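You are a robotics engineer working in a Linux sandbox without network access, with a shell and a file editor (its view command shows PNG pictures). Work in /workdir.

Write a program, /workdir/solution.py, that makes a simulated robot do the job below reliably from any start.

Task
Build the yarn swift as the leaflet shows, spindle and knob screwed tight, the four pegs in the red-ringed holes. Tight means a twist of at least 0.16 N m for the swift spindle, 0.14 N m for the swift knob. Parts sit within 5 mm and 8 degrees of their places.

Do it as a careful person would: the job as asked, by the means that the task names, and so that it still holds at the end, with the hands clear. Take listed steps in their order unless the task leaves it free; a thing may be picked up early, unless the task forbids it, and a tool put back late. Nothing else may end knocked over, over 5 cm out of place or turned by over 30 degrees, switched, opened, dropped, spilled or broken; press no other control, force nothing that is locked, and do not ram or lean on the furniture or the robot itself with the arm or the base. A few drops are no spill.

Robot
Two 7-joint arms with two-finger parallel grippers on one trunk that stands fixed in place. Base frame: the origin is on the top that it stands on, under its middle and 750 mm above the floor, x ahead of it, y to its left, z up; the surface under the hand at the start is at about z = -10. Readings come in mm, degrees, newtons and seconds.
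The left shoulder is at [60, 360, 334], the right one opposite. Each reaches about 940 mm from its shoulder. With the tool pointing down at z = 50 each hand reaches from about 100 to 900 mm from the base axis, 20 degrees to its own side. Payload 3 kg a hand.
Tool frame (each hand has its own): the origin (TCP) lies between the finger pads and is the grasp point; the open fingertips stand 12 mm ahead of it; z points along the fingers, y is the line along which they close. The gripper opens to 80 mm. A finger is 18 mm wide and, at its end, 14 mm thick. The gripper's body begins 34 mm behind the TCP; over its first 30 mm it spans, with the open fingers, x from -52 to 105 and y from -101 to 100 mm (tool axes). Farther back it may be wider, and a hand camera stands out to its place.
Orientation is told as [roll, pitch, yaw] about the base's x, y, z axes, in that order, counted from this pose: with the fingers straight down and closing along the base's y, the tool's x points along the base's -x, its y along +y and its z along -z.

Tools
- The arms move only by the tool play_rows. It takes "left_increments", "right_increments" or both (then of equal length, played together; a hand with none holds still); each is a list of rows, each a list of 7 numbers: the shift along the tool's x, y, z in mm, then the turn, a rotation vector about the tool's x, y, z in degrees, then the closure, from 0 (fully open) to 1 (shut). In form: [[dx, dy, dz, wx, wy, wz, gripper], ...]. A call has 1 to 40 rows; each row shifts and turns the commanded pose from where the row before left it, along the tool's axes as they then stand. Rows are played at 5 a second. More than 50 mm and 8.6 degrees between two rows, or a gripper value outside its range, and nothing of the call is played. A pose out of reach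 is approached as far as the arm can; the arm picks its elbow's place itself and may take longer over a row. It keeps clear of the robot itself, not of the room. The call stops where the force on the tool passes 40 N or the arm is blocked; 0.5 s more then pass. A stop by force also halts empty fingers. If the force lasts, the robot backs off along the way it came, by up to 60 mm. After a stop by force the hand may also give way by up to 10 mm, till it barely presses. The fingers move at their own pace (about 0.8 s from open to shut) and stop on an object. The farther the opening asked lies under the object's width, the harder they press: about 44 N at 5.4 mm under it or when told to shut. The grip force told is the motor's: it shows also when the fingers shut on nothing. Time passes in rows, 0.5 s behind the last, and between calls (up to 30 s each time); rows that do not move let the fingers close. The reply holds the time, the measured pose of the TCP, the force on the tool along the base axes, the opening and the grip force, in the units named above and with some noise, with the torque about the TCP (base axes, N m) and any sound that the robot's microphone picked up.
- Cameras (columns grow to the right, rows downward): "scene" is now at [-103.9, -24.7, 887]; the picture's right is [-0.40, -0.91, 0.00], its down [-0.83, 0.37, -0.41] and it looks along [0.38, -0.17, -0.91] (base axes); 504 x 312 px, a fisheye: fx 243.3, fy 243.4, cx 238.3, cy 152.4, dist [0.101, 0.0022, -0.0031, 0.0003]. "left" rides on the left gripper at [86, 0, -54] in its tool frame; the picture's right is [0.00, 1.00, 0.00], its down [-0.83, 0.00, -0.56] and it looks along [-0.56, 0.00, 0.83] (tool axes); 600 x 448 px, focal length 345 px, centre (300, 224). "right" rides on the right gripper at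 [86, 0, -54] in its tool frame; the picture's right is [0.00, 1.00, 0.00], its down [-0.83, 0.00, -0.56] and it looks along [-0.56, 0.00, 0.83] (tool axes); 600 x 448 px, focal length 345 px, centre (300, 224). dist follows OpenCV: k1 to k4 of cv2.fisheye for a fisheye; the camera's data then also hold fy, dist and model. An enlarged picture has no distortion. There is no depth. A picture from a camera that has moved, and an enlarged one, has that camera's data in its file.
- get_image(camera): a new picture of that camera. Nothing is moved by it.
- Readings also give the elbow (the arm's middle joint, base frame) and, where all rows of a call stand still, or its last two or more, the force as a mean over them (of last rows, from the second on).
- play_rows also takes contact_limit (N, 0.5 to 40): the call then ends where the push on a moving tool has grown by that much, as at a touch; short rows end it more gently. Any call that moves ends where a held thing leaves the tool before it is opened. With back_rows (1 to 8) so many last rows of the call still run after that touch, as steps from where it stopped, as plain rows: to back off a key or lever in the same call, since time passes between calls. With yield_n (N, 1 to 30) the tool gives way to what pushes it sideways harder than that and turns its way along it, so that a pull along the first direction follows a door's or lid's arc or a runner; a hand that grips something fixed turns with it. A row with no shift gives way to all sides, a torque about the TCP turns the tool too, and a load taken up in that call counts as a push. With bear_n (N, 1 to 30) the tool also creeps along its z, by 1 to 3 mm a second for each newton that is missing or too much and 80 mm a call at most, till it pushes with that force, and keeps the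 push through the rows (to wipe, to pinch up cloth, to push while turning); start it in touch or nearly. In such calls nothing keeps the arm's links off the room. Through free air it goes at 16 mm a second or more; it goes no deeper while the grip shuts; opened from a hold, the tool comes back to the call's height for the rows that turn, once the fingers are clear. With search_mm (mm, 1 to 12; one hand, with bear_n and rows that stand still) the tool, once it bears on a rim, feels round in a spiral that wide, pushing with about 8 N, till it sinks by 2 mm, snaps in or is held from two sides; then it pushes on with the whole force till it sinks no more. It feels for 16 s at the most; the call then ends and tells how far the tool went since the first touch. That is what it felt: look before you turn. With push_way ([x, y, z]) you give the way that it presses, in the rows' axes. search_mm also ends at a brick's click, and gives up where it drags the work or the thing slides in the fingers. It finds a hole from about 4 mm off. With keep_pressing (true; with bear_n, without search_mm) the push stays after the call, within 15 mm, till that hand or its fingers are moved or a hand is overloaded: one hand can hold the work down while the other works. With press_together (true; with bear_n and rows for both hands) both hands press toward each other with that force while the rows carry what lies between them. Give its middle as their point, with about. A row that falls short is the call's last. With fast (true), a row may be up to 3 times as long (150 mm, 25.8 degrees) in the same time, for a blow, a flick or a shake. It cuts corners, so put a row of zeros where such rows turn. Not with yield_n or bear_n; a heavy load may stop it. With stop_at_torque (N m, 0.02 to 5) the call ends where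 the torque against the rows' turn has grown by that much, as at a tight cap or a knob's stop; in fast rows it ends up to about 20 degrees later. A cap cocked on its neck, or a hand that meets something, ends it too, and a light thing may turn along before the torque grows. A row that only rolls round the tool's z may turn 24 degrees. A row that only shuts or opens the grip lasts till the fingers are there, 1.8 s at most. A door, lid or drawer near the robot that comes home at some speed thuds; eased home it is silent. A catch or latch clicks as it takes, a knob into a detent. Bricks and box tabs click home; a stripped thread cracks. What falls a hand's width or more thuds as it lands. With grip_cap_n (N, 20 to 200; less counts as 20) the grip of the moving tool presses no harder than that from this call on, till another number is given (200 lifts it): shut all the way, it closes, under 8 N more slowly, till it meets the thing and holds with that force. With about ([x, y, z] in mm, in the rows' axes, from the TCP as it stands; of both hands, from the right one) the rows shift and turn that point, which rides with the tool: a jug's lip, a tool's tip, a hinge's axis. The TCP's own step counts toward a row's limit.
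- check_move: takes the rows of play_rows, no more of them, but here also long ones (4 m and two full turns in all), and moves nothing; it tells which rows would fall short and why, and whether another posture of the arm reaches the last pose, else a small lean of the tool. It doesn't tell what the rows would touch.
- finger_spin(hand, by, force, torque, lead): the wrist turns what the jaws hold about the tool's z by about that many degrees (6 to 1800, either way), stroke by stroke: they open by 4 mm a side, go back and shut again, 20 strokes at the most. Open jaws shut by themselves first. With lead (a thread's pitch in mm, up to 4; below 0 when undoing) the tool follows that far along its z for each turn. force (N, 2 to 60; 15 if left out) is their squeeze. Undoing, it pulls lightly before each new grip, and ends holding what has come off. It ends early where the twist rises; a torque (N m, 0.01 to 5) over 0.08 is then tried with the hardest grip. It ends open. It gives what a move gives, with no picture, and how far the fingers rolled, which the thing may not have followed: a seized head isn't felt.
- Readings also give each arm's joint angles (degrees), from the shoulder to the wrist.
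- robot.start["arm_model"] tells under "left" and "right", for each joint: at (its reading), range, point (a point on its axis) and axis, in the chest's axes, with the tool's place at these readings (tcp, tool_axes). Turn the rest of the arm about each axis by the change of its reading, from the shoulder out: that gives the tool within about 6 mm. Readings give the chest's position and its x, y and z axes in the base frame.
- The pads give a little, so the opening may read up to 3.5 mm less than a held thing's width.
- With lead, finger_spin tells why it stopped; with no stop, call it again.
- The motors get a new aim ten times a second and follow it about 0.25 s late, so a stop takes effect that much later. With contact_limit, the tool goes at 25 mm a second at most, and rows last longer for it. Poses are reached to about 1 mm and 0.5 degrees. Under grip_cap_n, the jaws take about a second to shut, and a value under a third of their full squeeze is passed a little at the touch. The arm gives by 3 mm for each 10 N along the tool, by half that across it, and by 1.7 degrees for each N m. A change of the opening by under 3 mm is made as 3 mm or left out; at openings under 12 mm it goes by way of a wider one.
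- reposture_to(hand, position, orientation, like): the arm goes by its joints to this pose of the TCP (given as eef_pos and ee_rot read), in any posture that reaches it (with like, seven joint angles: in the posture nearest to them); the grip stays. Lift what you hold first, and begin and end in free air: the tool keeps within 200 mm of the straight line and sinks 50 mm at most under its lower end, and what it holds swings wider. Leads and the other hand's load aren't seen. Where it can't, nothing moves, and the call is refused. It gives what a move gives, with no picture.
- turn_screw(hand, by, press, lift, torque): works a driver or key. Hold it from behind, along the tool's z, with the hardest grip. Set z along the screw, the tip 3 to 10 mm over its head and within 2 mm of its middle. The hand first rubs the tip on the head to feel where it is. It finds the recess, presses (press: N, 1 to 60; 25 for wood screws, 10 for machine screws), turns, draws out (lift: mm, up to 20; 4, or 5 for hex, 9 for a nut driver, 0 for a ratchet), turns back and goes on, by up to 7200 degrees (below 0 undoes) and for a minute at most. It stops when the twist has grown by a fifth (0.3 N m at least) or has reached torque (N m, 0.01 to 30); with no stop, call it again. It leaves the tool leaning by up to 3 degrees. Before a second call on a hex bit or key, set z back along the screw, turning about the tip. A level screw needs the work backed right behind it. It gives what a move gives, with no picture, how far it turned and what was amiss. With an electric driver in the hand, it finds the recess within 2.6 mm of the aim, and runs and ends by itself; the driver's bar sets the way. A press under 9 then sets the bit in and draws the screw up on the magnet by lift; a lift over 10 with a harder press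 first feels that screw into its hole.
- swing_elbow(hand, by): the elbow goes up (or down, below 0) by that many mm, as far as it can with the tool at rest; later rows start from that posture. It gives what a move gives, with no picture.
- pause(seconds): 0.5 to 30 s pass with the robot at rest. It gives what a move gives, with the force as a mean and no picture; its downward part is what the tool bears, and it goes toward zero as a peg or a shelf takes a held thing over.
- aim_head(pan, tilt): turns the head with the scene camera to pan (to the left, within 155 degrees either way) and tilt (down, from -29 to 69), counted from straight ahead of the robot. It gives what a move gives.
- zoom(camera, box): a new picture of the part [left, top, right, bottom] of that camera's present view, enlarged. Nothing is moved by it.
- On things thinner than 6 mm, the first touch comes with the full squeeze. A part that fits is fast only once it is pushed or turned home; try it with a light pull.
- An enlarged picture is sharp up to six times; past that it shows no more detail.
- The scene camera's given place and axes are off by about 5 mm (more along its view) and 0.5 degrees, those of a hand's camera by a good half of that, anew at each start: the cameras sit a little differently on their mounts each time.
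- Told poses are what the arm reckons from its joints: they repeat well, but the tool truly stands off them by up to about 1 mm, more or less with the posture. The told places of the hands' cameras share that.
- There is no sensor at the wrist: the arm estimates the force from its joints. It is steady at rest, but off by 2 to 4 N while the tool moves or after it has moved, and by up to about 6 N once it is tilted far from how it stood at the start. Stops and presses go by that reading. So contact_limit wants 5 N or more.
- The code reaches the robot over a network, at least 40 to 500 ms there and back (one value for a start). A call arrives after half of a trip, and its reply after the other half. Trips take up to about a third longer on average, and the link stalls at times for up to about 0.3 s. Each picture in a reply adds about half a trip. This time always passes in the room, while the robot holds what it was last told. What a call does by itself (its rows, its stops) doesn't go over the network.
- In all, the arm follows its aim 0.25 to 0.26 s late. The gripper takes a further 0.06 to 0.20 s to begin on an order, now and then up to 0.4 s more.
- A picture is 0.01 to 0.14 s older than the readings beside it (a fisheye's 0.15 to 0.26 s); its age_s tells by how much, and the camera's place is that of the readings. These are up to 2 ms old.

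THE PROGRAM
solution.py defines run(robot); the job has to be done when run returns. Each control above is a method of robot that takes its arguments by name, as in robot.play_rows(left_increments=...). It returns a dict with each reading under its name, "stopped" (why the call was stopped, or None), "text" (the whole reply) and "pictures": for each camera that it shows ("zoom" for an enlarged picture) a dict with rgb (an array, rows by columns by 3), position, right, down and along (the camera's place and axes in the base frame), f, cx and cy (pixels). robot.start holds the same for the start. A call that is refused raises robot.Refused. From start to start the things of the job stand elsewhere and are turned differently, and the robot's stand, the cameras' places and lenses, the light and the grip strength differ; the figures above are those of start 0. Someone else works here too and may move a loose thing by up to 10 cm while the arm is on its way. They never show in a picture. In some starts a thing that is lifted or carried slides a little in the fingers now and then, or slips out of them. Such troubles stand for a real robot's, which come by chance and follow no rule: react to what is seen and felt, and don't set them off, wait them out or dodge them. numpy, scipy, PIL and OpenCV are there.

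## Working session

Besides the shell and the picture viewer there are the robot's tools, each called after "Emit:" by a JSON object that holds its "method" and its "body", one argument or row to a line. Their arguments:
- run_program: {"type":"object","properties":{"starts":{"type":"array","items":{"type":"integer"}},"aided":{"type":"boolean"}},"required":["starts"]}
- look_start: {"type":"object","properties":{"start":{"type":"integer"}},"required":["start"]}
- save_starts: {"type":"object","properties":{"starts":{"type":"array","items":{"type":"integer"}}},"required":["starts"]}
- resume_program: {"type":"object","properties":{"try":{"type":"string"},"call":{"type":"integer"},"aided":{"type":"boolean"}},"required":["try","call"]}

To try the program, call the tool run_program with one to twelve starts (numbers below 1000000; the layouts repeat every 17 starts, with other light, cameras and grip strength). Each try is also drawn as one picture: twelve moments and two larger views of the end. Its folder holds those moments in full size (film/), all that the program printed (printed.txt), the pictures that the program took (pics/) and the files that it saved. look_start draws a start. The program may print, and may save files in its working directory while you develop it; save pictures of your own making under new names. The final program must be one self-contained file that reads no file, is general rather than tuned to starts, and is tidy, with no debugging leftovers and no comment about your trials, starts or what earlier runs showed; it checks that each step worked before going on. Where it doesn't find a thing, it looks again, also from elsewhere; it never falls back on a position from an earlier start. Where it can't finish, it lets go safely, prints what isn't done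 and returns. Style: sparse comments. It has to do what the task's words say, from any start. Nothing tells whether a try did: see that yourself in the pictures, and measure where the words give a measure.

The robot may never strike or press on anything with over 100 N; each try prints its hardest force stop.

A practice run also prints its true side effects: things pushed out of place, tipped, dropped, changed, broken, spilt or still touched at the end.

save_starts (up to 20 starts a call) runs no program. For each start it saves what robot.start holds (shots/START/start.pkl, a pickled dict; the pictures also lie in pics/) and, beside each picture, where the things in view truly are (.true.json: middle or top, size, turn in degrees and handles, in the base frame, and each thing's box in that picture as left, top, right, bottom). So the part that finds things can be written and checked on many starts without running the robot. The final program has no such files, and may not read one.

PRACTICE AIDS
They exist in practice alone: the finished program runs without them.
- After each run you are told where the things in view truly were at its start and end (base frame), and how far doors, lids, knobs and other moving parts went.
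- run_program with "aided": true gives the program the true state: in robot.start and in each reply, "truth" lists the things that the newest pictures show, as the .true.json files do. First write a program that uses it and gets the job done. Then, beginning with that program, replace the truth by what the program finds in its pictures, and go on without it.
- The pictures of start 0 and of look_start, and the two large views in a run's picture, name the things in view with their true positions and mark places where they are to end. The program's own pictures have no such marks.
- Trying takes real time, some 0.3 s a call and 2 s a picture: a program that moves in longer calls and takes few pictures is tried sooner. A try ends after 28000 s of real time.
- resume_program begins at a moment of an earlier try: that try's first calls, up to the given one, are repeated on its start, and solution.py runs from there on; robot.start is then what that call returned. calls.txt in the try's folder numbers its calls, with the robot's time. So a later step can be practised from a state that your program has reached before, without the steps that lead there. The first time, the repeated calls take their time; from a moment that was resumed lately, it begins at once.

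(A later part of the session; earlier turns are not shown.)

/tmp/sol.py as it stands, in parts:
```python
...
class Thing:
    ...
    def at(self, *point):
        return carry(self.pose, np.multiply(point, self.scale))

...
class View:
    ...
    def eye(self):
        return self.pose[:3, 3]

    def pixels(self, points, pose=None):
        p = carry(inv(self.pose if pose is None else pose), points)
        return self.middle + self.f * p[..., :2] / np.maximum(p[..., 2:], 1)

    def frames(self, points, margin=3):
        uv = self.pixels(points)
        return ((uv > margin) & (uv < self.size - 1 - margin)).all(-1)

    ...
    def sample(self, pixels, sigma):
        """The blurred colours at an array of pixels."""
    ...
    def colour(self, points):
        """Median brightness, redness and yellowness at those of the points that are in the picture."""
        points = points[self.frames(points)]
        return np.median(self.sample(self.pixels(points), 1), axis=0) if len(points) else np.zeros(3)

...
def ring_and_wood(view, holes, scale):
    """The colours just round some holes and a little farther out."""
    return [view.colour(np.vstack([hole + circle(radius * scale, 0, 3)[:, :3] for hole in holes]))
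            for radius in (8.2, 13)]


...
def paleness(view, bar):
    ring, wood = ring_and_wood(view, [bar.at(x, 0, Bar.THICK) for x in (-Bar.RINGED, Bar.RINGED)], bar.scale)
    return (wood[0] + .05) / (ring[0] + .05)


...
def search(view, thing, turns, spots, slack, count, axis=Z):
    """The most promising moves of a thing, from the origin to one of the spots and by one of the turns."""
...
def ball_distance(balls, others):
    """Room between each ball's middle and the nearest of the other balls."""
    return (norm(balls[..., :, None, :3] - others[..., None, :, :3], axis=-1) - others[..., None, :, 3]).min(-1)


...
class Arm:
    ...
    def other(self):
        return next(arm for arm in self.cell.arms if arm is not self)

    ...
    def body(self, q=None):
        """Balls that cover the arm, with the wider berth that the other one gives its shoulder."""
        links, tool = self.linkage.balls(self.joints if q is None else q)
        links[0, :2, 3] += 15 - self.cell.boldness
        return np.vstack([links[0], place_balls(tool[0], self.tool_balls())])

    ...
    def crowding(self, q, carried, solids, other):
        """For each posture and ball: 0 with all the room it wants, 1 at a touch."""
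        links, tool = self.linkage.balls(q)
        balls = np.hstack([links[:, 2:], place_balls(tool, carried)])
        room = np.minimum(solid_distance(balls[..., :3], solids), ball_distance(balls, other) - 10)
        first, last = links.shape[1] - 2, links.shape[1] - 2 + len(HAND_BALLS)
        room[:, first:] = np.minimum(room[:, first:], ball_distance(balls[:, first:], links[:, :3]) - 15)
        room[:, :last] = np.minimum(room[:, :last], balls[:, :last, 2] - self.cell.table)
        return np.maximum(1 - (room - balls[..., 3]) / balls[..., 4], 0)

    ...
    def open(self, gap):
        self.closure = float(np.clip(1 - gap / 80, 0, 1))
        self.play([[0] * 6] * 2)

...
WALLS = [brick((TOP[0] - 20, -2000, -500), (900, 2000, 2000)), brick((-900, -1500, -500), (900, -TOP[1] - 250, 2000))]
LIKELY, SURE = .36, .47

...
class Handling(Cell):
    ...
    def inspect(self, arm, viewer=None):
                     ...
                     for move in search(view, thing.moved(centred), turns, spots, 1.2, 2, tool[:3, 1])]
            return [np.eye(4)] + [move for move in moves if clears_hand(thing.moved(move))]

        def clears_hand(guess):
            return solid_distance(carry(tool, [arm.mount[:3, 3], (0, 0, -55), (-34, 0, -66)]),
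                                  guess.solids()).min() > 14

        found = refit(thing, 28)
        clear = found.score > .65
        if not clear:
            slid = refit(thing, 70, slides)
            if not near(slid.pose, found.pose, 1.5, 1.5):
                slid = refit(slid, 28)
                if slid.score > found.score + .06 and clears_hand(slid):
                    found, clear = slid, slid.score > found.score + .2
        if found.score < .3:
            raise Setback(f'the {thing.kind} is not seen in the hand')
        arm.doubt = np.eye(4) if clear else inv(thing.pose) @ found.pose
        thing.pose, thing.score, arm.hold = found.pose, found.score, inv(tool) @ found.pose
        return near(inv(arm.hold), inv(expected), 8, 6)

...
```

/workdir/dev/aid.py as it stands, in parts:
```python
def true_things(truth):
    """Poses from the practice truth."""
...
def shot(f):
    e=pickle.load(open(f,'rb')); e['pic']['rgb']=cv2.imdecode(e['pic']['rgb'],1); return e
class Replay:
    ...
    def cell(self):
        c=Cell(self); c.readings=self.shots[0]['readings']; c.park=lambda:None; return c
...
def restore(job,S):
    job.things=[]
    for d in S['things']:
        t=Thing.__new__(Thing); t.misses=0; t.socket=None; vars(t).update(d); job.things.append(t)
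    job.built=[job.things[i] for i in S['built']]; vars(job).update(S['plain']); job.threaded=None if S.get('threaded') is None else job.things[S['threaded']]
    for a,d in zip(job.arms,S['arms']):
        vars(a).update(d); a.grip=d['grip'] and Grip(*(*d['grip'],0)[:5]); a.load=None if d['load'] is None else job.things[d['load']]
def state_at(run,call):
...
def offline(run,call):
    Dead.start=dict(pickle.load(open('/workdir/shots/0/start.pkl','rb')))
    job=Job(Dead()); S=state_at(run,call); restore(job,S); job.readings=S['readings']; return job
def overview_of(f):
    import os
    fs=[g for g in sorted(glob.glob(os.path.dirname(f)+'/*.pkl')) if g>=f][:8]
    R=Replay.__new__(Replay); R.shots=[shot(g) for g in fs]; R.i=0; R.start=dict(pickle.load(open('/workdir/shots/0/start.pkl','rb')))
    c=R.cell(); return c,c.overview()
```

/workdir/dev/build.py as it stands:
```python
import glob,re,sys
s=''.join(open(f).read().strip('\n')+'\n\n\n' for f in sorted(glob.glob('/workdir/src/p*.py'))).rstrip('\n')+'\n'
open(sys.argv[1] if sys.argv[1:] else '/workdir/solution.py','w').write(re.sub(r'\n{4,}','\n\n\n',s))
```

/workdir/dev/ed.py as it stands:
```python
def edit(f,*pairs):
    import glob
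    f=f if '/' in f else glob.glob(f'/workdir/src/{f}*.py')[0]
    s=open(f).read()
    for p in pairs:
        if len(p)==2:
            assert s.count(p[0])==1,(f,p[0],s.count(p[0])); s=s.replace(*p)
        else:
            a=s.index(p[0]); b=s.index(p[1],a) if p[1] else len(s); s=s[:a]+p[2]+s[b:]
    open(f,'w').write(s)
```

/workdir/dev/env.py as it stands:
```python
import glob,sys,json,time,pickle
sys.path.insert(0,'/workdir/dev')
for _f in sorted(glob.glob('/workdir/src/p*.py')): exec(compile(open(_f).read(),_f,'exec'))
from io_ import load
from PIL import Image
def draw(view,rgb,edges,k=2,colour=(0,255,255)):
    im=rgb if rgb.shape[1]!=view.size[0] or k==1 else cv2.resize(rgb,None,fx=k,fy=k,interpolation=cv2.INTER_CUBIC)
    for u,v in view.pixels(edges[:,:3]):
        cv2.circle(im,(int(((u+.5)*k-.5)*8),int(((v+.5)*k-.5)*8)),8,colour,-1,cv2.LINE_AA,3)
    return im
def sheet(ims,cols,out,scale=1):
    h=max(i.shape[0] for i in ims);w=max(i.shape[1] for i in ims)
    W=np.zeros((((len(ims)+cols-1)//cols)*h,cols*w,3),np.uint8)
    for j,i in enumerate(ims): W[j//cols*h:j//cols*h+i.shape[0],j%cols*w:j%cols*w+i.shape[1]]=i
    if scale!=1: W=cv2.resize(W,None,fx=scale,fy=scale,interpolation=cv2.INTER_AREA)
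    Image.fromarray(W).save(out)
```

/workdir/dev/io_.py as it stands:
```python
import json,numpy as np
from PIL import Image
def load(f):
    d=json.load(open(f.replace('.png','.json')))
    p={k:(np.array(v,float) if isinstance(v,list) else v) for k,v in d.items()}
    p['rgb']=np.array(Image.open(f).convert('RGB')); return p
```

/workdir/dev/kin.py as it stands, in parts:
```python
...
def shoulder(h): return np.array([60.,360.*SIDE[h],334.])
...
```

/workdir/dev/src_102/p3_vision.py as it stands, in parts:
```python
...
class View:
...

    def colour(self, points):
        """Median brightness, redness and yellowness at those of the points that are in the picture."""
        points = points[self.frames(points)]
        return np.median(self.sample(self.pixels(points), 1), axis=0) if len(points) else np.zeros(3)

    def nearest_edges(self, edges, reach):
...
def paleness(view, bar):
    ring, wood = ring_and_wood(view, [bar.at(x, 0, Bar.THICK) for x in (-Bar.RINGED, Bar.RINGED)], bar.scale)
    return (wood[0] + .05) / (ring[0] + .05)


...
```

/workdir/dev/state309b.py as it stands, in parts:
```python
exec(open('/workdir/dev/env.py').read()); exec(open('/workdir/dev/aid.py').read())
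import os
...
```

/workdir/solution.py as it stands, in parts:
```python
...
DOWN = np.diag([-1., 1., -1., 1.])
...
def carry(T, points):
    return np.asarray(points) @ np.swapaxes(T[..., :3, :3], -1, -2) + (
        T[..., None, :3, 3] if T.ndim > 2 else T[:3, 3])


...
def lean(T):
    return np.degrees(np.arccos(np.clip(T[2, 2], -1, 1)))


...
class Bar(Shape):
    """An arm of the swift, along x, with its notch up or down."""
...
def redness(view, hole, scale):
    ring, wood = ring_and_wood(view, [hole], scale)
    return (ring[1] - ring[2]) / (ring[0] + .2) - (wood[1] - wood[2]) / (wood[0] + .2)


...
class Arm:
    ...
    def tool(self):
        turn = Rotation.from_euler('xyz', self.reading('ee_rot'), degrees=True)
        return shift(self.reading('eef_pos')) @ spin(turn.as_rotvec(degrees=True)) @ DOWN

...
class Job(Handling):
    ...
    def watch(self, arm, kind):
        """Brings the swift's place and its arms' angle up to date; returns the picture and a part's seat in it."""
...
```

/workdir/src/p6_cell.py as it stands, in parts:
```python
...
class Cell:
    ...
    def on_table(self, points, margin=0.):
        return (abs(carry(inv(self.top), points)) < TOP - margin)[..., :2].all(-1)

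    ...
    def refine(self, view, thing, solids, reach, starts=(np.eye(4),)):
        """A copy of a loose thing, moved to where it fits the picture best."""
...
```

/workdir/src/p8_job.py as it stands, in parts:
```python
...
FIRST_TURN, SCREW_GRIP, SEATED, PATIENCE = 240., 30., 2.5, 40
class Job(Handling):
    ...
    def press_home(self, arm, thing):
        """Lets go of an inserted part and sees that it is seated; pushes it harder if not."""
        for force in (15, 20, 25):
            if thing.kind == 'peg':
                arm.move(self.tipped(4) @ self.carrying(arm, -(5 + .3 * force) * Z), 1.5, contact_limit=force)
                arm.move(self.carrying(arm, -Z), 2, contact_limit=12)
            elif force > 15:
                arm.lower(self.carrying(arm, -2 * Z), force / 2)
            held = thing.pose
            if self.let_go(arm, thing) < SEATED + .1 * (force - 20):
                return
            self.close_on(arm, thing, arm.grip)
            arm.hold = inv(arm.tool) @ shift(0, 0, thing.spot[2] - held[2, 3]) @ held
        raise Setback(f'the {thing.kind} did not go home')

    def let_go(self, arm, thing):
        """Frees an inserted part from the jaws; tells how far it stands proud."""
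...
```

```bash
cd /workdir; python - <<'E'
exec(open('/workdir/dev/ed.py').read())
edit('p5',
("""        \"\"\"Balls that cover the arm, with the wider berth that the other one gives its shoulder.\"\"\"
""",""),
("""        links[0, :2, 3] += 15 - self.cell.boldness
""",""),
("""        first, last = links""","""        room = np.minimum(room, ball_distance(balls, other[:2]) - 25 + self.cell.boldness)
        first, last = links"""))
edit('p7',("found, clear = slid, slid.score > found.score + .2","found, clear = slid, slid.score > min(found.score + .2, CLEAR)"),("clear = found.score > .65","clear = found.score > CLEAR"))
edit('p6',("LIKELY, SURE = .36, .47","LIKELY, SURE, CLEAR = .36, .47, .65"))
s=open('dev/aid.py').read(); s=s.replace("vars(a).update(d); a.grip","vars(a).update(d); a.doubt=np.eye(4); a.grip"); open('dev/aid.py','w').write(s)
E
python dev/build.py /tmp/sol.py; awk 'length>120' /tmp/sol.py; cd /tmp && python -B -c "import sol"; cd /workdir; cat dev/state309b.py | head -40; for r in 052_start229 070_start241 081_start266 069_start235 082_start269 084_start286; do echo $r; cat runs/$r/printed.txt; done
```

```text
exec(open('/workdir/dev/env.py').read()); exec(open('/workdir/dev/aid.py').read())
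import os
np.set_printoptions(precision=2,suppress=True,linewidth=200)
d='/workdir/runs/092_start309'
fs=sorted(glob.glob(d+'/pics/*_zoom.json'),key=lambda f:int(f.split('/')[-1].split('_')[0]))
def pic(f):
    p=json.load(open(f)); p['rgb']=np.array(Image.open(f[:-4]+'png').convert('RGB')); return p
Dead.start=dict(pickle.load(open('/workdir/shots/309/start.pkl','rb')))
job=Job(Dead()); feet=[]
for arm,i in zip(job.arms,(7,13)):
    V=[View(pic(f)) for f in fs[i:i+6]]
    for v in V: v.blockers=FIXTURES+place_solids(v.pose@inv(arm.mount),finger_solids(24.2))
    foot=Thing('foot','foot',shift(357,127,-4.4),.93)
    foot,arm.mount_error=adjust_mount(foot,[(v.pose@inv(arm.mount),v,far) for v,far in zip(V[1:],(1,1,0,0,None))],arm.mount[:3,3],24.2)
    print(foot.spot,foot.scale,foot.score); feet.append(foot)
job.table,job.scale=z0,s=np.mean([(f.spot[2],f.scale) for f in feet],0); job.floor=z0+140
foot.pose,foot.scale=shift(*foot.spot[:2],z0),s
j=job; j.built=[foot]; j.built.append(Thing('spindle','spindle',j.seat('spindle'),s))
j.things=j.built+[Thing('peg','peg in block',shift(x,y,z0+5*s),s) for x,y in ((90,-72),(116,-111),(141,-150),(167,-189))]
j.things+=[Thing('dark arm','dark arm',shift(319,285,z0)@spin(Z,6),s),Thing('pale arm','pale arm',shift(368,454,z0)@spin(Z,-5),s),Thing('knob','knob',shift(281,-147,z0),s),
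   Thing('leaflet','leaflet',shift(671,-177,z0)@spin(Z,-104)@shift(0,-91,0),.94)]
j.every('pale arm')[0].paleness=1
j.stands=place_solids(shift(272,-65,z0+24*s),STANDS['washer on block'],s); j.lost['washer']=np.array([340,40,200.])
job.top=shift(360,140,0)@spin(Z,6); job.walls=place_solids(job.top,WALLS)
j.arms[0].closure=.3; j.arms[1].closure=.75
os.makedirs(d+'/s',exist_ok=True); pickle.dump(snapshot(job),open(d+'/s/0286.pkl','wb'))
052_start229
The spindle is tight: it withstands 0.21 N m.
The knob is tight: it withstands 0.24 N m.
Trying again: the swift is not where it was.
The swift is built.
070_start241
The spindle is tight: it withstands 0.21 N m.
The knob is tight: it withstands 0.20 N m.
Trying again: the swift is not where it was.
The swift is built.
081_start266
Trying again: the spindle has moved.
The spindle is tight: it withstands 0.22 N m.
The knob is tight: it withstands 0.29 N m.
Trying again: the swift is not where it was.
The swift is built.
069_start235
The spindle is tight: it withstands 0.36 N m.
The knob is tight: it withstands 0.46 N m.
Trying again: the left arm found no way.
Trying again: the left hand did not get through.
Trying again: the left arm found no way.
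The swift is built.
082_start269
The spindle is tight: it withstands 0.29 N m.
The knob is tight: it withstands 0.31 N m.
Trying again: the left arm found no way.
Trying again: the left hand did not get through.
Trying again: the left arm found no way.
Trying again: the left arm found no way.
The swift is built.
084_start286
The spindle is tight: it withstands 0.26 N m.
The knob is tight: it withstands 0.21 N m.
Trying again: the left arm found no way.
Trying again: the left hand did not get through.
The swift is built.
```

```bash
cd /workdir; echo "exec(open('/workdir/dev/trial.py').read())" > solution.py
```

```text
(no output)
```

Emit:
{"method": "run_program", "body": {
  "starts": [312,316,269,283],
  "aided": true
}}

```text
start 312: the program ran to its end; ended at 1280 s after 648 calls; force stops 0; side effects: none; picture: runs/107_start312/film.png
truly, at the start (base frame, mm): limestone swift foot middle [259.0, -221.0, 28.0], turned 83.0 degrees; brass washer middle [385.0, -436.0, 20.0], turned -90.0 degrees; dark swift arm middle [359.0, -64.0, 5.0], turned 8.0 degrees; pale swift arm middle [251.0, 56.0, 5.0], turned -167.0 degrees; skein peg middle [277.0, -528.0, 56.0], turned -119.0 degrees; skein peg middle [253.0, -572.0, 56.0], turned -119.0 degrees; swift spindle middle [453.0, -250.0, 12.0], turned 175.0 degrees; swift knob middle [448.0, -554.0, 12.0], turned -109.0 degrees; washer block middle [385.0, -436.0, 10.0], turned -90.0 degrees; peg block middle [241.0, -593.0, 4.0], turned -119.0 degrees; leaflet middle [721.0, -360.0, 133.0], turned -81.0 degrees
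truly, at the end (base frame, mm): limestone swift foot middle [259.0, -221.0, 28.0], turned 84.0 degrees; brass washer middle [259.0, -220.0, 136.0], turned -59.0 degrees; dark swift arm middle [259.0, -220.0, 149.0], turned 180.0 degrees; pale swift arm middle [259.0, -220.0, 149.0], turned 90.0 degrees; skein peg middle [259.0, -358.0, 202.0], turned -88.0 degrees; skein peg middle [121.0, -220.0, 202.0], turned -4.0 degrees; skein peg middle [259.0, -84.0, 202.0], turned 32.0 degrees; skein peg middle [397.0, -221.0, 202.0], turned 179.0 degrees; swift spindle middle [259.0, -221.0, 111.0], turned -26.0 degrees; swift knob middle [259.0, -221.0, 180.0], turned 75.0 degrees
The spindle is tight: it withstands 0.20 N m.
The knob is tight: it withstands 0.29 N m.
Trying again: the hole under the peg has no red ring.
The swift is built.

start 316: the program ran to its end; ended at 986 s after 591 calls; force stops 0; side effects: none; picture: runs/107_start316/film.png
truly, at the start (base frame, mm): limestone swift foot middle [225.0, 212.0, 27.0], turned -93.0 degrees; brass washer middle [485.0, -2.0, 18.0], turned -95.0 degrees; dark swift arm middle [416.0, 453.0, 3.0], turned -8.0 degrees; pale swift arm middle [446.0, 313.0, 3.0], turned -6.0 degrees; skein peg middle [169.0, -24.0, 55.0], turned -95.0 degrees; skein peg middle [165.0, -74.0, 55.0], turned -95.0 degrees; skein peg middle [161.0, -125.0, 55.0], turned -95.0 degrees; skein peg middle [156.0, -175.0, 55.0], turned -95.0 degrees; swift spindle middle [441.0, 158.0, 10.0], turned 68.0 degrees; swift knob middle [337.0, -8.0, 10.0], turned -145.0 degrees; washer block middle [485.0, -2.0, 8.0], turned -95.0 degrees; leaflet middle [635.0, -274.0, 116.0], turned -108.0 degrees
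truly, at the end (base frame, mm): limestone swift foot middle [225.0, 212.0, 27.0], turned -93.0 degrees; dark swift arm middle [224.0, 212.0, 150.0], turned -89.0 degrees; pale swift arm middle [224.0, 212.0, 150.0], turned -179.0 degrees; skein peg middle [85.0, 210.0, 204.0], turned 26.0 degrees; skein peg middle [222.0, 351.0, 204.0], turned -123.0 degrees; skein peg middle [228.0, 73.0, 204.0], turned -93.0 degrees; skein peg middle [365.0, 215.0, 204.0], turned 88.0 degrees; swift spindle middle [225.0, 212.0, 112.0], turned -31.0 degrees; swift knob middle [225.0, 212.0, 181.0], turned -51.0 degrees
The spindle is tight: it withstands 0.20 N m.
The knob is tight: it withstands 0.30 N m.
The swift is built.

start 269: the program ran to its end; ended at 986 s after 627 calls; force stops 0; side effects: none; picture: runs/107_start269/film.png
truly, at the start (base frame, mm): limestone swift foot middle [408.0, -63.0, 34.0], turned -21.0 degrees; brass washer middle [364.0, -263.0, 25.0], turned -89.0 degrees; dark swift arm middle [358.0, 92.0, 10.0], turned 4.0 degrees; pale swift arm middle [194.0, 163.0, 10.0], turned 179.0 degrees; skein peg middle [205.0, -288.0, 63.0], turned -68.0 degrees; skein peg middle [224.0, -336.0, 63.0], turned -68.0 degrees; skein peg middle [262.0, -430.0, 63.0], turned -68.0 degrees; swift spindle middle [470.0, -257.0, 17.0], turned -135.0 degrees; swift knob middle [122.0, -64.0, 17.0], turned -157.0 degrees; leaflet middle [668.0, -418.0, 141.0], turned -89.0 degrees; peg block middle [233.0, -359.0, 9.0], turned -68.0 degrees; washer block middle [364.0, -263.0, 15.0], turned -89.0 degrees
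truly, at the end (base frame, mm): limestone swift foot middle [408.0, -63.0, 34.0], turned -20.0 degrees; brass washer middle [408.0, -64.0, 144.0], turned -153.0 degrees; dark swift arm middle [408.0, -63.0, 158.0], turned 56.0 degrees; pale swift arm middle [408.0, -63.0, 158.0], turned 147.0 degrees; skein peg middle [486.0, 55.0, 212.0], turned -160.0 degrees; skein peg middle [291.0, 14.0, 212.0], turned 18.0 degrees; skein peg middle [526.0, -141.0, 212.0], turned -99.0 degrees; skein peg middle [331.0, -181.0, 212.0], turned -9.0 degrees; swift spindle middle [408.0, -63.0, 119.0], turned -35.0 degrees; swift knob middle [408.0, -63.0, 189.0], turned -32.0 degrees
The spindle is tight: it withstands 0.45 N m.
The knob is tight: it withstands 0.20 N m.
The swift is built.

start 283: the program ran to its end; ended at 1066 s after 658 calls; force stops 0; side effects: none; picture: runs/107_start283/film.png
truly, at the start (base frame, mm): limestone swift foot middle [168.0, 168.0, 33.0], turned 80.0 degrees; brass washer middle [340.0, 24.0, 24.0], turned -97.0 degrees; dark swift arm middle [334.0, 345.0, 9.0], turned 0.0 degrees; pale swift arm middle [320.0, 481.0, 9.0], turned 177.0 degrees; skein peg middle [203.0, 0.0, 61.0], turned -84.0 degrees; skein peg middle [208.0, -50.0, 61.0], turned -84.0 degrees; skein peg middle [213.0, -101.0, 61.0], turned -84.0 degrees; skein peg middle [218.0, -151.0, 61.0], turned -84.0 degrees; swift spindle middle [428.0, 103.0, 16.0], turned -100.0 degrees; swift knob middle [108.0, -147.0, 16.0], turned -132.0 degrees; leaflet middle [655.0, -86.0, 141.0], turned -91.0 degrees; washer block middle [340.0, 24.0, 14.0], turned -97.0 degrees; peg block middle [211.0, -76.0, 8.0], turned -84.0 degrees
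truly, at the end (base frame, mm): limestone swift foot middle [168.0, 168.0, 33.0], turned 80.0 degrees; brass washer middle [168.0, 168.0, 142.0], turned 112.0 degrees; dark swift arm middle [167.0, 169.0, 155.0], turned 74.0 degrees; pale swift arm middle [167.0, 169.0, 155.0], turned 164.0 degrees; skein peg middle [300.0, 131.0, 209.0], turned -39.0 degrees; skein peg middle [129.0, 34.0, 208.0], turned -101.0 degrees; skein peg middle [204.0, 303.0, 209.0], turned 140.0 degrees; skein peg middle [34.0, 208.0, 209.0], turned -130.0 degrees; swift spindle middle [168.0, 168.0, 117.0], turned 179.0 degrees; swift knob middle [168.0, 168.0, 186.0], turned 135.0 degrees
The spindle is tight: it withstands 0.28 N m.
The knob is tight: it withstands 0.40 N m.
The swift is built.
```

```bash
cd /workdir; python dev/build.py; for s in 312 316 269 283; do echo == $s; sed -n '/ADDED knob/,$p' runs/107_start$s/log.txt | grep -v "close\|track\|clings\|stopped play\|gap \|ADDED" | cut -c1-150; done
```

```text
== 312
 469 take peg right cost 13 tilt 0 grip 0 skew 0 [  0.   0. 170.] [-40. -37. -26. 162. -19.  53. -80.]
 489  inspect peg 0.70 [ 0.1  0.1 -1.  -0.2  0.2  0. ]
 489 insert peg right cost 1 [  0.   0. 100.] [ 23. -32.  -1. 150.  -1.  62.  53.]
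 493  inspect2 peg 0.75 [-0.4  0.1  0.1  0.   0.2  0. ]
 494  watch peg 0.86 [ 0.2 -0.4] -0.3 dz -0.1
 496  inspect2 peg 0.72 [-0.1 -0.1  0.   0.   0.1  0. ]
 497  watch peg 0.81 [ 0.1 -0. ] -0.0 dz -0.2
 501  short 1.8
 506  watch peg 0.76 [-0.7  0.2] 0.2 dz -0.2
 506  measure peg 0.77 0.9 true ('0.8', 1)
 508 take peg right cost 23 tilt 15 grip 1 skew 0 [  0.   0. 170.] [-79. -31.  18. 158.  17.  67.  17.]
 526  inspect peg 0.69 [ 0.7 -0.1 -0.7 -0.1 -0.  -0. ]
 526 insert peg right cost 9 [  0.   0. 100.] [ 52. -24.   3. 141.  -0.  78.  -5.]
 532  inspect2 peg 0.74 [ 0.2 -0.  -0.1  0.1 -0.3  0. ]
 533  watch peg 0.88 [-0.2 -0.8] -0.0 dz -0.6
 535  inspect2 peg 0.69 [-0.4  0.9 -0.4 -0.5  0.1 -0.1]
 536  watch peg 0.88 [-0.5  0.2] -0.0 dz -0.5
 540  short 0.9
 545  watch peg 0.84 [ 0.9 -0. ] -0.3 dz -0.2
 545  measure peg 0.77 0.9 true ('0.9', 3)
 547 take peg right cost 50 tilt 45 grip 5 skew 0 [  0.   0. 170.] [ -50.  -10.   -2.  142.    6.   93. -174.]
 564  inspect peg 0.78 [ 1.  -0.2 -1.2 -0.2 -1.8  0.2]
 564 insert peg right cost 27 [  0.   0. 100.] [  64.  -35.   -1.  151.    2.  107. -177.]
 570  inspect2 peg 0.80 [ 0.1  0.5  0.5 -0.2 -0.   0.2]
 572  inspect2 peg 0.76 [-0.4 -0.   0.1  0.   0.7 -0. ]
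 573  watch peg 0.77 [ 0.8 -1.6] 0.4 dz -0.7
 588 SETBACK the hole under the peg has no red ring
 590  inspect peg 0.67 [ 0.1 -0.3  0.3  0.  -0.1 -0. ]
 590 insert peg right cost 27 [  0.   0. 100.] [  65.  -34.   -2.  151.    2.  107. -177.]
 594  inspect2 peg 0.81 [ 0.3 -0.1 -0.4 -0.1 -0.3  0.1]
 596  inspect2 peg 0.80 [ 0.   0.1  0.   0.   0.1 -0. ]
 597  watch peg 0.75 [-0.1 -0.7] 0.1 dz -0.7
 601  short -0.5
 606  watch peg 0.75 [ 0.7 -0.6] 0.3 dz -0.5
 606  measure peg 0.79 0.3 true ('1.2', 1)
 608 take peg right cost 34 tilt 30 grip 3 skew 0 [  0.   0. 170.] [-29. -24.  -7. 152.  -5.  81.  -2.]
 626  inspect peg 0.70 [ 0.9  0.4 -0.1 -0.1 -0.6 -0.1]
 626 insert peg right cost 16 [  0.   0. 100.] [ -1. -37.   1. 151.   0.  96.  -1.]
 629  inspect2 peg 0.73 [ 0.5 -0.2 -0.4  0.1 -0.1  0. ]
 630  watch peg 0.89 [-1.2  0.1] -0.7 dz -0.4
 632  inspect2 peg 0.70 [ 0.3 -0.1 -0.2  0.   0.   0. ]
 633  watch peg 0.89 [-0.2  0.1] -0.0 dz -0.4
 637  short 1.1
 642  watch peg 0.88 [-0.9  0.4] -0.4 dz -0.4
 642  measure peg 0.69 1.2 true ('1.0', 2)
 647 VERDICT sp 0/-1/0 br 1/-0/0 da 1/-0/0 pa 1/-0/0 kn 0/0/0 sk -2/0/2 sk -1/0/1 sk -2/0/3 sk -1/0/1
== 316
 438 take peg right cost 43 tilt 15 grip 2 skew 0 [  0.   0. 170.] [  62.  -31.    3.  159.   11.   65. -151.]
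 457  inspect peg 0.68 [ 1.6 -0.4  5.7  0.1 -0.3 -0. ]
 457 insert peg right cost 17 [  0.   0. 100.] [  72.   41.   -0.   56.   14.   87. -109.]
 462  inspect2 peg 0.78 [ 1.4  0.2  0.4  0.  -1.  -0. ]
 463  watch peg 0.84 [0.  0.1] 0.1 dz -0.4
 465  inspect2 peg 0.76 [-0.4 -0.1 -0.2 -0.1  0.3  0. ]
 466  watch peg 0.84 [-0.3  0.1] -0.0 dz -0.3
 470  short 1.0
 475  watch peg 0.75 [ 0.4 -0.2] -0.1 dz -0.1
 475  measure peg 0.74 0.2 true ('0.7', 4)
 477 take peg right cost 45 tilt 15 grip 2 skew 0 [  0.   0. 170.] [ 89. -35. -16. 165. -31.  42.  67.]
 495  inspect peg 0.75 [ 1.3 -0.3 -2.2  0.3 -0.  -0.1]
 495 insert peg right cost 17 [  0.   0. 100.] [ 83.   1.  -1. 120.  17.  55. -76.]
 499  inspect2 peg 0.80 [-1.6  0.2  2.1 -0.2  0.4  0.1]
 500  watch peg 0.84 [-0.5 -0.3] -0.0 dz -0.7
 502  inspect2 peg 0.80 [-0.  -0.   1.1  0.1 -0.1 -0. ]
 503  watch peg 0.86 [-0.1  0.3] -0.0 dz -0.6
 507  short 0.6
 512  watch peg 0.83 [ 0.7 -3. ] 1.5 dz -3.5
 512  measure peg 0.83 0.6 true ('1.1', 2)
 514 take peg left cost 3 tilt 0 grip 0 skew 0 [  0.   0. 170.] [  77.   -3.    1.  135.   -0.   49. -162.]
 534  inspect peg 0.80 [-0.4  0.  -0.6  0.1  0.7 -0. ]
 534 insert peg left cost 1 [  0.   0. 100.] [  60.  -38.   -0.  154.   -0.   65. -179.]
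 537  inspect2 peg 0.79 [ 0.2  0.1 -0.8 -0.2 -0.2  0. ]
 538  watch peg 0.81 [ 0.7 -0.9] 0.3 dz 0.4
 540  inspect2 peg 0.80 [ 0.  -0.2  0.4  0.   0.4  0. ]
 541  watch peg 0.78 [-0.   0.3] -0.0 dz -0.1
 545  short 1.0
 550  watch peg 0.67 [-0.9  0.4] -0.3 dz 0.4
 550  measure peg 0.83 1.0 true ('0.2', 2)
 552 take peg left cost 3 tilt 0 grip 0 skew 0 [  0.   0. 170.] [ 82.   4.  -2. 125.   0.  51. -40.]
 568  inspect peg 0.80 [-0.9 -0.2 -0.3 -0.2  0.3  0. ]
 568 insert peg left cost 1 [  0.   0. 100.] [ 26. -38.   0. 154.  -0.  64.  87.]
 572  inspect2 peg 0.77 [ 0.4  0.2 -0.3  0.3  0.1 -0. ]
 573  watch peg 0.89 [0.6 0.5] 0.3 dz -0.6
 575  inspect2 peg 0.76 [ 0.1 -0.2 -0.3  0.1  0.2  0. ]
 576  watch peg 0.87 [ 0.1 -0. ] 0.0 dz -0.5
 580  short 1.3
 585  watch peg 0.84 [-1.   0.4] 0.2 dz -0.4
 585  measure peg 0.80 0.8 true ('1.0', 1)
 590 VERDICT sp 0/1/0 br 1/-0/0 da 1/1/0 pa 1/1/0 kn 0/0/0 sk -2/1/3 sk -3/1/4 sk -3/1/2 sk -2/1/1
== 269
 463 take peg left cost 22 tilt 15 grip 2 skew 0 [  0.   0. 170.] [ 76.  19.  -1. 107.  15.  45. -54.]
 479  inspect peg 0.75 [-0.2  0.1 -1.3 -0.1  0.8  0. ]
 479 insert peg left cost 9 [  0.   0. 100.] [  30.    6.    6.  106.    1.   83. -175.]
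 483  inspect2 peg 0.73 [-0.4 -0.   0.2  0.1  0.3 -0. ]
 484  watch peg 0.77 [ 6.  -4.7] -3.0 dz -0.7
 486  inspect2 peg 0.71 [-0.1  0.2  0.1 -0.1  0.1  0. ]
 487  watch peg 0.78 [0.  0.1] 0.1 dz -0.8
 491  short -0.1
 496  watch peg 0.76 [-1.6  0.3] 0.7 dz -0.9
 496  measure peg 0.80 0.2 true ('0.9', 2)
 498 take peg left cost 39 tilt 15 grip 2 skew 0 [  0.   0. 170.] [ 62.  32.  14.  86.   8.  59. -80.]
 514  inspect peg 0.72 [-1.5  0.1 -0.2  0.   1.3 -0. ]
 514 insert peg left cost 9 [  0.   0. 100.] [ 56. -36.   0. 156.   3.  44.  -8.]
 518  inspect2 peg 0.79 [ 1.1  0.2 -1.5  0.  -0.8 -0. ]
 519  watch peg 0.77 [0.3 0.7] -0.3 dz -0.2
 521  inspect2 peg 0.78 [ 1.  -0.3  0.2  0.  -0.5 -0. ]
 522  watch peg 0.74 [-0.2  0.2] -0.0 dz -0.2
 526  short 1.1
 531  watch peg 0.69 [0.4 0.1] -0.0 dz -0.5
 531  measure peg 0.82 1.1 true ('0.5', 3)
 533 take peg right cost 40 tilt 30 grip 3 skew 0 [  0.   0. 170.] [-25. -37.   2. 161.   5.  86.   5.]
 553  inspect peg 0.69 [ 1.5 -0.2 -0.3  0.2 -0.4  0.1]
 553 insert peg right cost 16 [  0.   0. 100.] [ 30. -14.   1. 131.   2.  94.   3.]
 557  inspect2 peg 0.74 [ 0.1  0.  -0.   0.  -0.1  0. ]
 558  watch peg 0.83 [0.8 0.1] 0.5 dz 0.7
 560  inspect2 peg 0.72 [-0.1  0.1  0.8  0.1 -0.3  0.1]
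 561  watch peg 0.84 [-0.   0.1] -0.0 dz 0.6
 565  short -0.3
 570  watch peg 0.81 [0.  1.8] -0.3 dz -0.5
 570  measure peg 0.85 2.2 true ('0.5', 2)
 576  watch peg 0.80 [-0.5 -0.1] -0.2 dz -0.4
 576  measure peg 0.87 2.9 true ('0.4', 4)
 582  watch peg 0.80 [0.1 0. ] 0.1 dz -2.6
 582  measure peg 0.87 2.7 true ('0.6', 3)
 584 take peg left cost 30 tilt 15 grip 2 skew 0 [  0.   0. 170.] [  60.   54.   25.   49.   -6.   83. -103.]
 605  inspect peg 0.79 [-0.6  0.2 -0.6  0.1 -0.2 -0. ]
 605 insert peg left cost 9 [  0.   0. 100.] [  44.   44.    3.   50.    2.  101. -166.]
 608  inspect2 peg 0.68 [-0.8  0.1 -1.  -0.1  1.   0. ]
 609  watch peg 0.90 [-1.5 -2.8] -1.0 dz -1.7
 611  inspect2 peg 0.74 [ 1.3  0.1  0.7  0.1 -1.2 -0. ]
 612  watch peg 0.87 [0.1 0. ] 0.1 dz -1.4
 616  short 1.2
 621  watch peg 0.82 [-0.4  0.4] 0.1 dz -0.6
 621  measure peg 0.82 0.6 true ('0.6', 1)
 626 VERDICT sp 0/-1/0 br 1/-1/0 da 0/-0/0 pa 0/-0/0 kn 0/-1/0 sk -1/-0/2 sk -3/-0/3 sk -1/-0/1 sk -2/-0/3
== 283
 507 take peg right cost 35 tilt 15 grip 2 skew 0 [  0.   0. 170.] [  50.  -30.    9.  157.    5.   69. -185.]
 523  inspect peg 0.75 [ 0.1  0.1 -1.8 -0.1  0.1  0. ]
 523 insert peg right cost 12 [  0.   0. 100.] [ 74.  14.   2. 104.   9.  50. -34.]
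 527  inspect2 peg 0.71 [ 0.1 -0.2  2.2  0.1 -1.3 -0. ]
 528  watch peg 0.80 [ 0.7 -0.3] 0.0 dz -0.0
 530  inspect2 peg 0.74 [-0.1  0.2  0.4  0.   0.3 -0. ]
 531  watch peg 0.80 [-0.3 -0. ] 0.0 dz -0.0
 536  short 1.0
 541  watch peg 0.75 [ 0.1 -0.2] 0.0 dz -2.5
 541  measure peg 0.86 1.6 true ('0.3', 2)
 543 take peg right cost 50 tilt 30 grip 4 skew 0 [  0.   0. 170.] [  26.  -33.   13.  159.   25.   80. -154.]
 559  inspect peg 0.80 [ 1.4  0.   0.3  0.3 -2.  -0.2]
 559 insert peg right cost 30 [  0.   0. 100.] [ 86.  -8.   1. 132.  33.  41. -70.]
 563  inspect2 peg 0.80 [ 0.   0.1 -0.5  0.1  0.  -0. ]
 564  watch peg 0.88 [-0.7  0.7] 0.0 dz -0.4
 566  inspect2 peg 0.79 [-0.1 -0.2 -0.3  0.1 -0.  -0. ]
 567  watch peg 0.88 [-0.3  0.5] 0.0 dz -0.2
 571  short 1.4
 576  watch peg 0.83 [ 0.5 -1.5] 0.8 dz -4.4
 576  measure peg 0.89 1.7 true ('1.2', 2)
 578 take peg left cost 4 tilt 0 grip 0 skew 0 [  0.   0. 170.] [  68.  -14.    2.  145.    1.   49. -170.]
 598  inspect peg 0.80 [ 0.2 -0.3 -1.7  0.   0.2 -0. ]
 598 insert peg left cost 2 [  0.   0. 100.] [  77.  -39.   -0.  154.    0.   65. -177.]
 601  inspect2 peg 0.73 [-0.6  0.3 -0.1 -0.2  0.3  0. ]
 602  watch peg 0.83 [-1.5 -1.5] -0.1 dz -0.4
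 604  inspect2 peg 0.78 [-0.3 -0.3 -0.2  0.1  0.4  0. ]
 605  watch peg 0.81 [0.4 0.1] 0.0 dz -0.3
 609  short 1.6
 614  watch peg 0.66 [-1.  1.] -0.6 dz 0.4
 614  measure peg 0.86 0.9 true ('-0.6', 2)
 616 take peg right cost 10 tilt 0 grip 0 skew 0 [  0.   0. 170.] [ 65. -23.   3. 153.   1.  49. -83.]
 636  inspect peg 0.69 [ 0.6  0.   0.2  0.1 -0.4  0. ]
 636 insert peg right cost 1 [  0.   0. 100.] [  64.   -0.   -0.  118.   -0.   62. -131.]
 639  inspect2 peg 0.71 [ 0.1  0.   0.2 -0.  -0.1  0. ]
 640  watch peg 0.89 [ 0.6 -0.1] 0.2 dz -0.5
 642  inspect2 peg 0.70 [-0.4 -0.3  0.4 -0.   0.4 -0. ]
 643  watch peg 0.83 [-0.2 -0. ] 0.0 dz -0.6
 647  short 0.3
 652  watch peg 0.65 [-1.8 -1.6] -0.6 dz -2.3
 652  measure peg 0.83 0.6 true ('0.1', 2)
 657 VERDICT sp 0/-0/0 br 0/-0/0 da 1/-0/0 pa 1/-0/0 kn 0/-1/0 sk -4/0/3 sk -1/-1/2 sk -1/0/2 sk -1/0/3
```

```bash
cd /workdir; python -c "
import cv2,numpy as np
f=['107_start312/v/0573','107_start312/v/0597','107_start312/v/0606','107_start269/v/0570','107_start269/v/0576','107_start269/v/0582']
I=[cv2.resize(cv2.imread('runs/%s.jpg'%n),(480,358)) for n in f]
cv2.imwrite('/tmp/s.png',np.vstack([np.hstack(I[:3]),np.hstack(I[3:])]))"; grep -h "measure peg" runs/0[5-9]*/log.txt runs/1*/log.txt | awk '{gsub(/[(\x27,)]/,""); if ($5>1.9 || $7>1.9) print $5,$7}' | sort -n | tr '\n' ';'
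```

```text
2.0 1.2;2.2 0.5;2.2 1.4;2.2 1.6;2.4 1.4;2.7 0.6;2.9 0.4;
```

View /tmp/s.png

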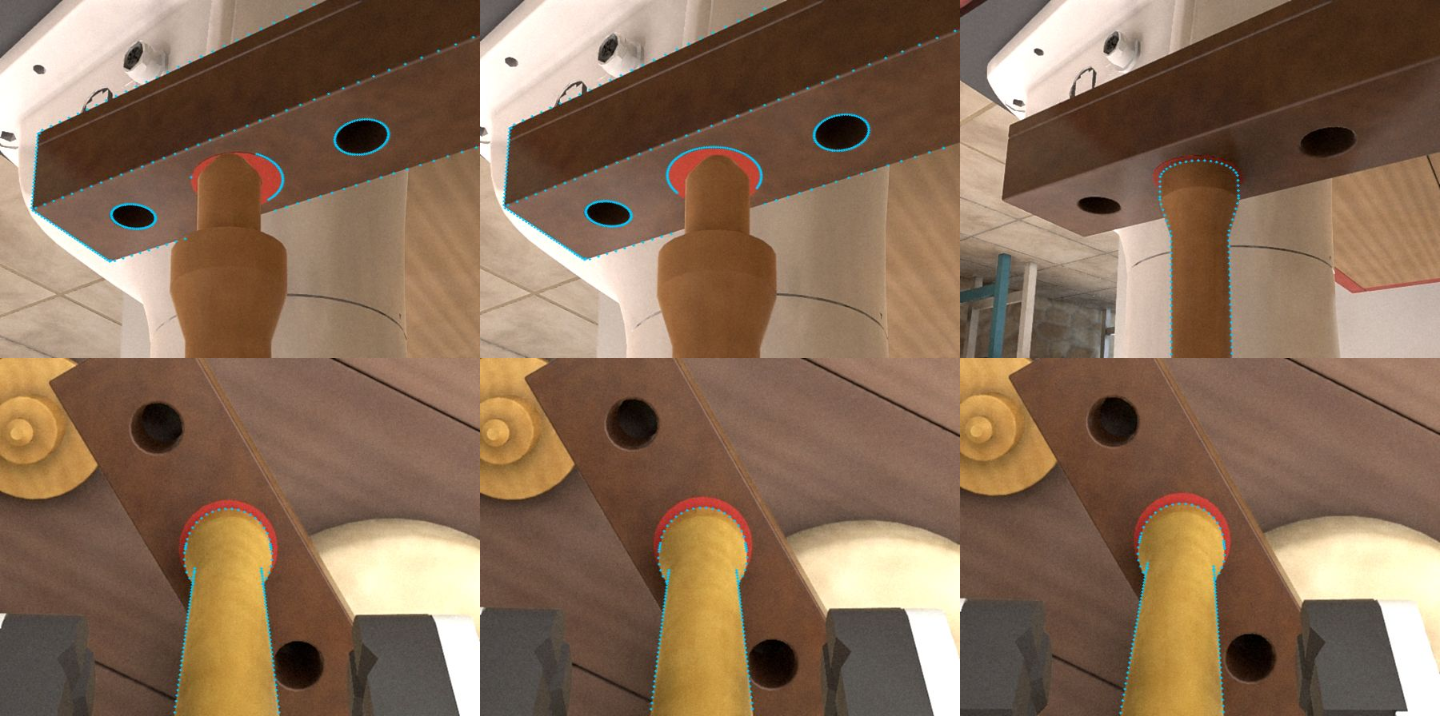

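```bash
cd /workdir; head -c 300 solution.py; cat dev/findtest.py; grep -n "\.colour(\|ring_and_wood" src/*; cat > dev/ringtest.py <<'E'
exec(open('/workdir/dev/env.py').read()); exec(open('/workdir/dev/aid.py').read())
import os,re
out=[]
for d in sorted(glob.glob('/workdir/runs/*/log.txt'))[-40:]:
    run=d.split('/')[-2]; L=open(d).read().split('\n')
    for a,b in zip(L,L[1:]+['']):
        if 'watch peg' in a and ('short' in b or 'stopped' in b or 'red ring' in b):
            k=int(a.split()[0])
            try: c=offline(run,k); e=shot(os.path.dirname(d)+'/d/%04d.pkl'%k)
            except Exception: continue
            arm=c.arms[e['args']['camera']=='right']; c.zoom=lambda *a:e['pic']
            if not arm.load: continue
            view,seat=c.watch(arm,'peg'); holes=carry(seat,np.array([(x-140,0,16) for x in Bar.HOLES])*c.scale)
            r=[redness(view,h,c.scale) for h in holes]; out.append((round(float(r[1]-max(r[0],r[2])),2),run[:3]+run[9:],k,round(lean(arm.tool@DOWN))))
print(len(out),sorted(out)[:10],np.median([o[0] for o in out]))
E
python dev/ringtest.py
```

```text
"""Builds the yarn swift: spindle, washer, dark arm, pale arm, knob and four pegs.

Things are found by matching the edges of their shapes in the pictures. Each move is planned
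against a model of the arms and the things, and each step is checked by sight or touch.
Lengths are in mm, angles in degreeexec(open('/workdir/dev/env.py').read()); exec(open('/workdir/dev/aid.py').read())
for run in sys.argv[1:]:
    r=Replay(run); c=r.cell(); v=c.overview(); n=int(run.split('start')[1]); true,s=true_things(layout(n)); c.scale=s
    c.table=[t for t in true if t.kind=='foot'][0].spot[2]; print(run,round(s,3))
    for kind,k in (('leaflet',1),('foot',1),('pale arm',1),('dark arm',1),('washer',1),('spindle',1),('peg',4),('knob',1)):
        t=time.time(); F=c.candidates(v,kind,RESTS[kind][0],c.solids(),scale=1. if kind in('leaflet','foot') else None,count=12 if k>1 else 8); t=time.time()-t
        err=lambda f:min([norm((f.middle-u.middle)[:2]) for u in true if u.kind[-3:]==kind[-3:]]+[999])
        print('  ',kind,'%.1fs'%t,' '.join('%.2f(%.0f)'%(f.score,err(f)) for f in F[:k+3]))
        c.things+=F[:k]
src/p3_vision.py:96:def ring_and_wood(view, holes, scale):
src/p3_vision.py:98:    return [view.colour(np.vstack([hole + circle(radius * scale, 0, 3)[:, :3] for hole in holes]))
src/p3_vision.py:103:    ring, wood = ring_and_wood(view, [hole], scale)
src/p3_vision.py:108:    ring, wood = ring_and_wood(view, [bar.at(x, 0, Bar.THICK) for x in (-Bar.RINGED, Bar.RINGED)], bar.scale)
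76 [(-0.02, '107312', 573, 43), (0.19, '050195', 549, 14), (0.2, '076195', 664, 1), (0.27, '076195', 509, 1), (0.28, '050195', 470, 1), (0.28, '050196', 607, 44), (0.3, '050195', 583, 0), (0.31, '076195', 586, 1), (0.31, '0951025', 545, 0), (0.32, '050195', 505, 0)] 0.46
```

```bash
cd /workdir; cat > dev/ringrank.py <<'E'
exec(open('/workdir/dev/env.py').read()); exec(open('/workdir/dev/aid.py').read())
import os
for d in sorted(glob.glob('/workdir/runs/*/log.txt'))[-40:]:
    run=d.split('/')[-2]; fs=[f for f in sorted(glob.glob(os.path.dirname(d)+'/d/00*.pkl')) if pickle.load(open(f,'rb'))['name']=='get_image']
    if len(fs)<2: continue
    try: c=offline(run,int(fs[1][-8:-4])); v=overview_of(fs[1])[1]
    except Exception: continue
    v.pose=c.head_error@v.pose; bars=[t for t in true_things(pickle.load(open(fs[1],'rb'))['truth'])[0] if t.is_bar]
    true=np.array([b.at(x,0,0) for b in bars for x in (-140,140)])
    spots=np.mgrid[-200:850:2.6,-900:900:2.6,:1].reshape(3,-1).T+c.table*Z; spots=spots[c.on_table(spots,45)]
    rings=[T[:3,3] for T in search(v,Thing('ring','ring',np.eye(4),c.scale),[0],spots,2.,40)]
    R=sorted([(-redness(v,r+22*c.scale*Z,c.scale),norm(true-r,axis=1).min()<14) for r in rings])
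    print(run[9:],''.join('.R'[int(t)] for _,t in R[:7]),*['%.2f'%paleness(v,c.refine(v,b,[],6)) for b in bars],end=' | ')
print()
E
python dev/ringrank.py; python - <<'E'
exec(open('/workdir/dev/ed.py').read())
edit('p3',
("""    def colour(self, points):
        \"\"\"Median brightness, redness and yellowness at those of the points that are in the picture.\"\"\"
        points = points[self.frames(points)]
        return np.median(self.sample(self.pixels(points), 1), axis=0) if len(points) else np.zeros(3)
""","""    def colour(self, points):
        \"\"\"Brightness, redness and yellowness at those of the points that are in the picture.\"\"\"
        points = points[self.frames(points)]
        return self.sample(self.pixels(points), 1).T if len(points) else np.zeros((3, 1))
"""),
("""    ring, wood = ring_and_wood(view, [hole], scale)
    return (ring[1] - ring[2]) / (ring[0] + .2) - (wood[1] - wood[2]) / (wood[0] + .2)
""","""    ring, wood = ((red - yellow) / (bright + .2) for bright, red, yellow in ring_and_wood(view, [hole], scale))
    return np.percentile(ring, 80) - np.percentile(wood, 80)
"""),
("""    return (wood[0] + .05) / (ring[0] + .05)
""","""    return (np.median(wood[0]) + .05) / (np.median(ring[0]) + .05)
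"""))
edit('p8',("""            if self.let_go(arm, thing) < SEATED + .1 * (force - 20):
""","""            if self.let_go(arm, thing) < allowed:
"""),("""        for force in (15, 20, 25):
""","""        for force, allowed in ((15, 2), (20, SEATED), (25, 4 if thing.kind == 'peg' else 3)):
"""))
E
python dev/ringrank.py; python dev/ringtest.py
```

```text
187 RRRR... 0.78 1.62 | 188 RRR.... 0.79 1.17 | 190 RRRR... 0.79 1.67 | 191 RRRR... 0.78 1.73 | 192 RRRR... 0.77 1.62 | 193 RRRR... 0.78 1.63 | 194 RRRR... 0.76 1.60 | 195 RRRR... 0.82 1.71 | 196 RRRR... 0.80 1.63 | 199 RRRR... 0.80 1.58 | 202 RRR.... 0.78 1.20 | 205 RRR.... 0.81 1.16 | 262 RRRR... 0.78 1.58 | 262 RRRR... 0.78 1.57 | 296 RRRR... 0.80 1.65 | 284 RRRR... 0.81 1.64 | 284 RRRR... 0.81 1.65 | 284 RRRR... 0.81 1.64 | 284 RRRR... 0.81 1.65 | 1020 RRRR... 0.80 1.64 | 1021 RRR.... 0.79 1.15 | 1022 RRRR... 0.84 1.57 | 1023 RRRR... 0.76 1.62 | 1024 RRRR... 0.79 1.65 | 1025 RRRR... 0.79 1.62 | 269 RRRR... 0.76 1.60 | 283 RRR.... 0.79 1.26 | 312 RRRR... 0.79 1.64 | 316 RRRR... 0.82 1.63 | 
187 RRRR... 0.78 1.62 | 188 RRR.... 0.79 1.17 | 190 RRRR... 0.79 1.67 | 191 RRRR... 0.78 1.73 | 192 RRRR... 0.77 1.62 | 193 RRRR... 0.78 1.63 | 194 RRRR... 0.76 1.60 | 195 RRRR... 0.82 1.71 | 196 RRRR... 0.80 1.63 | 199 RRRR... 0.80 1.58 | 202 RRR.... 0.78 1.20 | 205 RRR.... 0.81 1.16 | 262 RRRR... 0.78 1.58 | 262 RRRR... 0.78 1.57 | 296 RRRR... 0.80 1.65 | 284 RRRR... 0.81 1.64 | 284 RRRR... 0.81 1.65 | 284 RRRR... 0.81 1.64 | 284 RRRR... 0.81 1.65 | 1020 RRRR... 0.80 1.64 | 1021 RRR.... 0.79 1.15 | 1022 RRRR... 0.84 1.57 | 1023 RRRR... 0.76 1.62 | 1024 RRRR... 0.79 1.65 | 1025 RRRR... 0.79 1.62 | 269 RRRR... 0.76 1.60 | 283 RRR.... 0.79 1.26 | 312 RRRR... 0.79 1.64 | 316 RRRR... 0.82 1.63 | 
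76 [(0.19, '050195', 549, 14), (0.2, '076195', 664, 1), (0.28, '076195', 509, 1), (0.29, '050195', 470, 1), (0.31, '0951025', 545, 0), (0.32, '050195', 505, 0), (0.32, '076195', 586, 1), (0.32, '0951025', 623, 0), (0.33, '050195', 583, 0), (0.33, '107316', 466, 13)] 0.475
```

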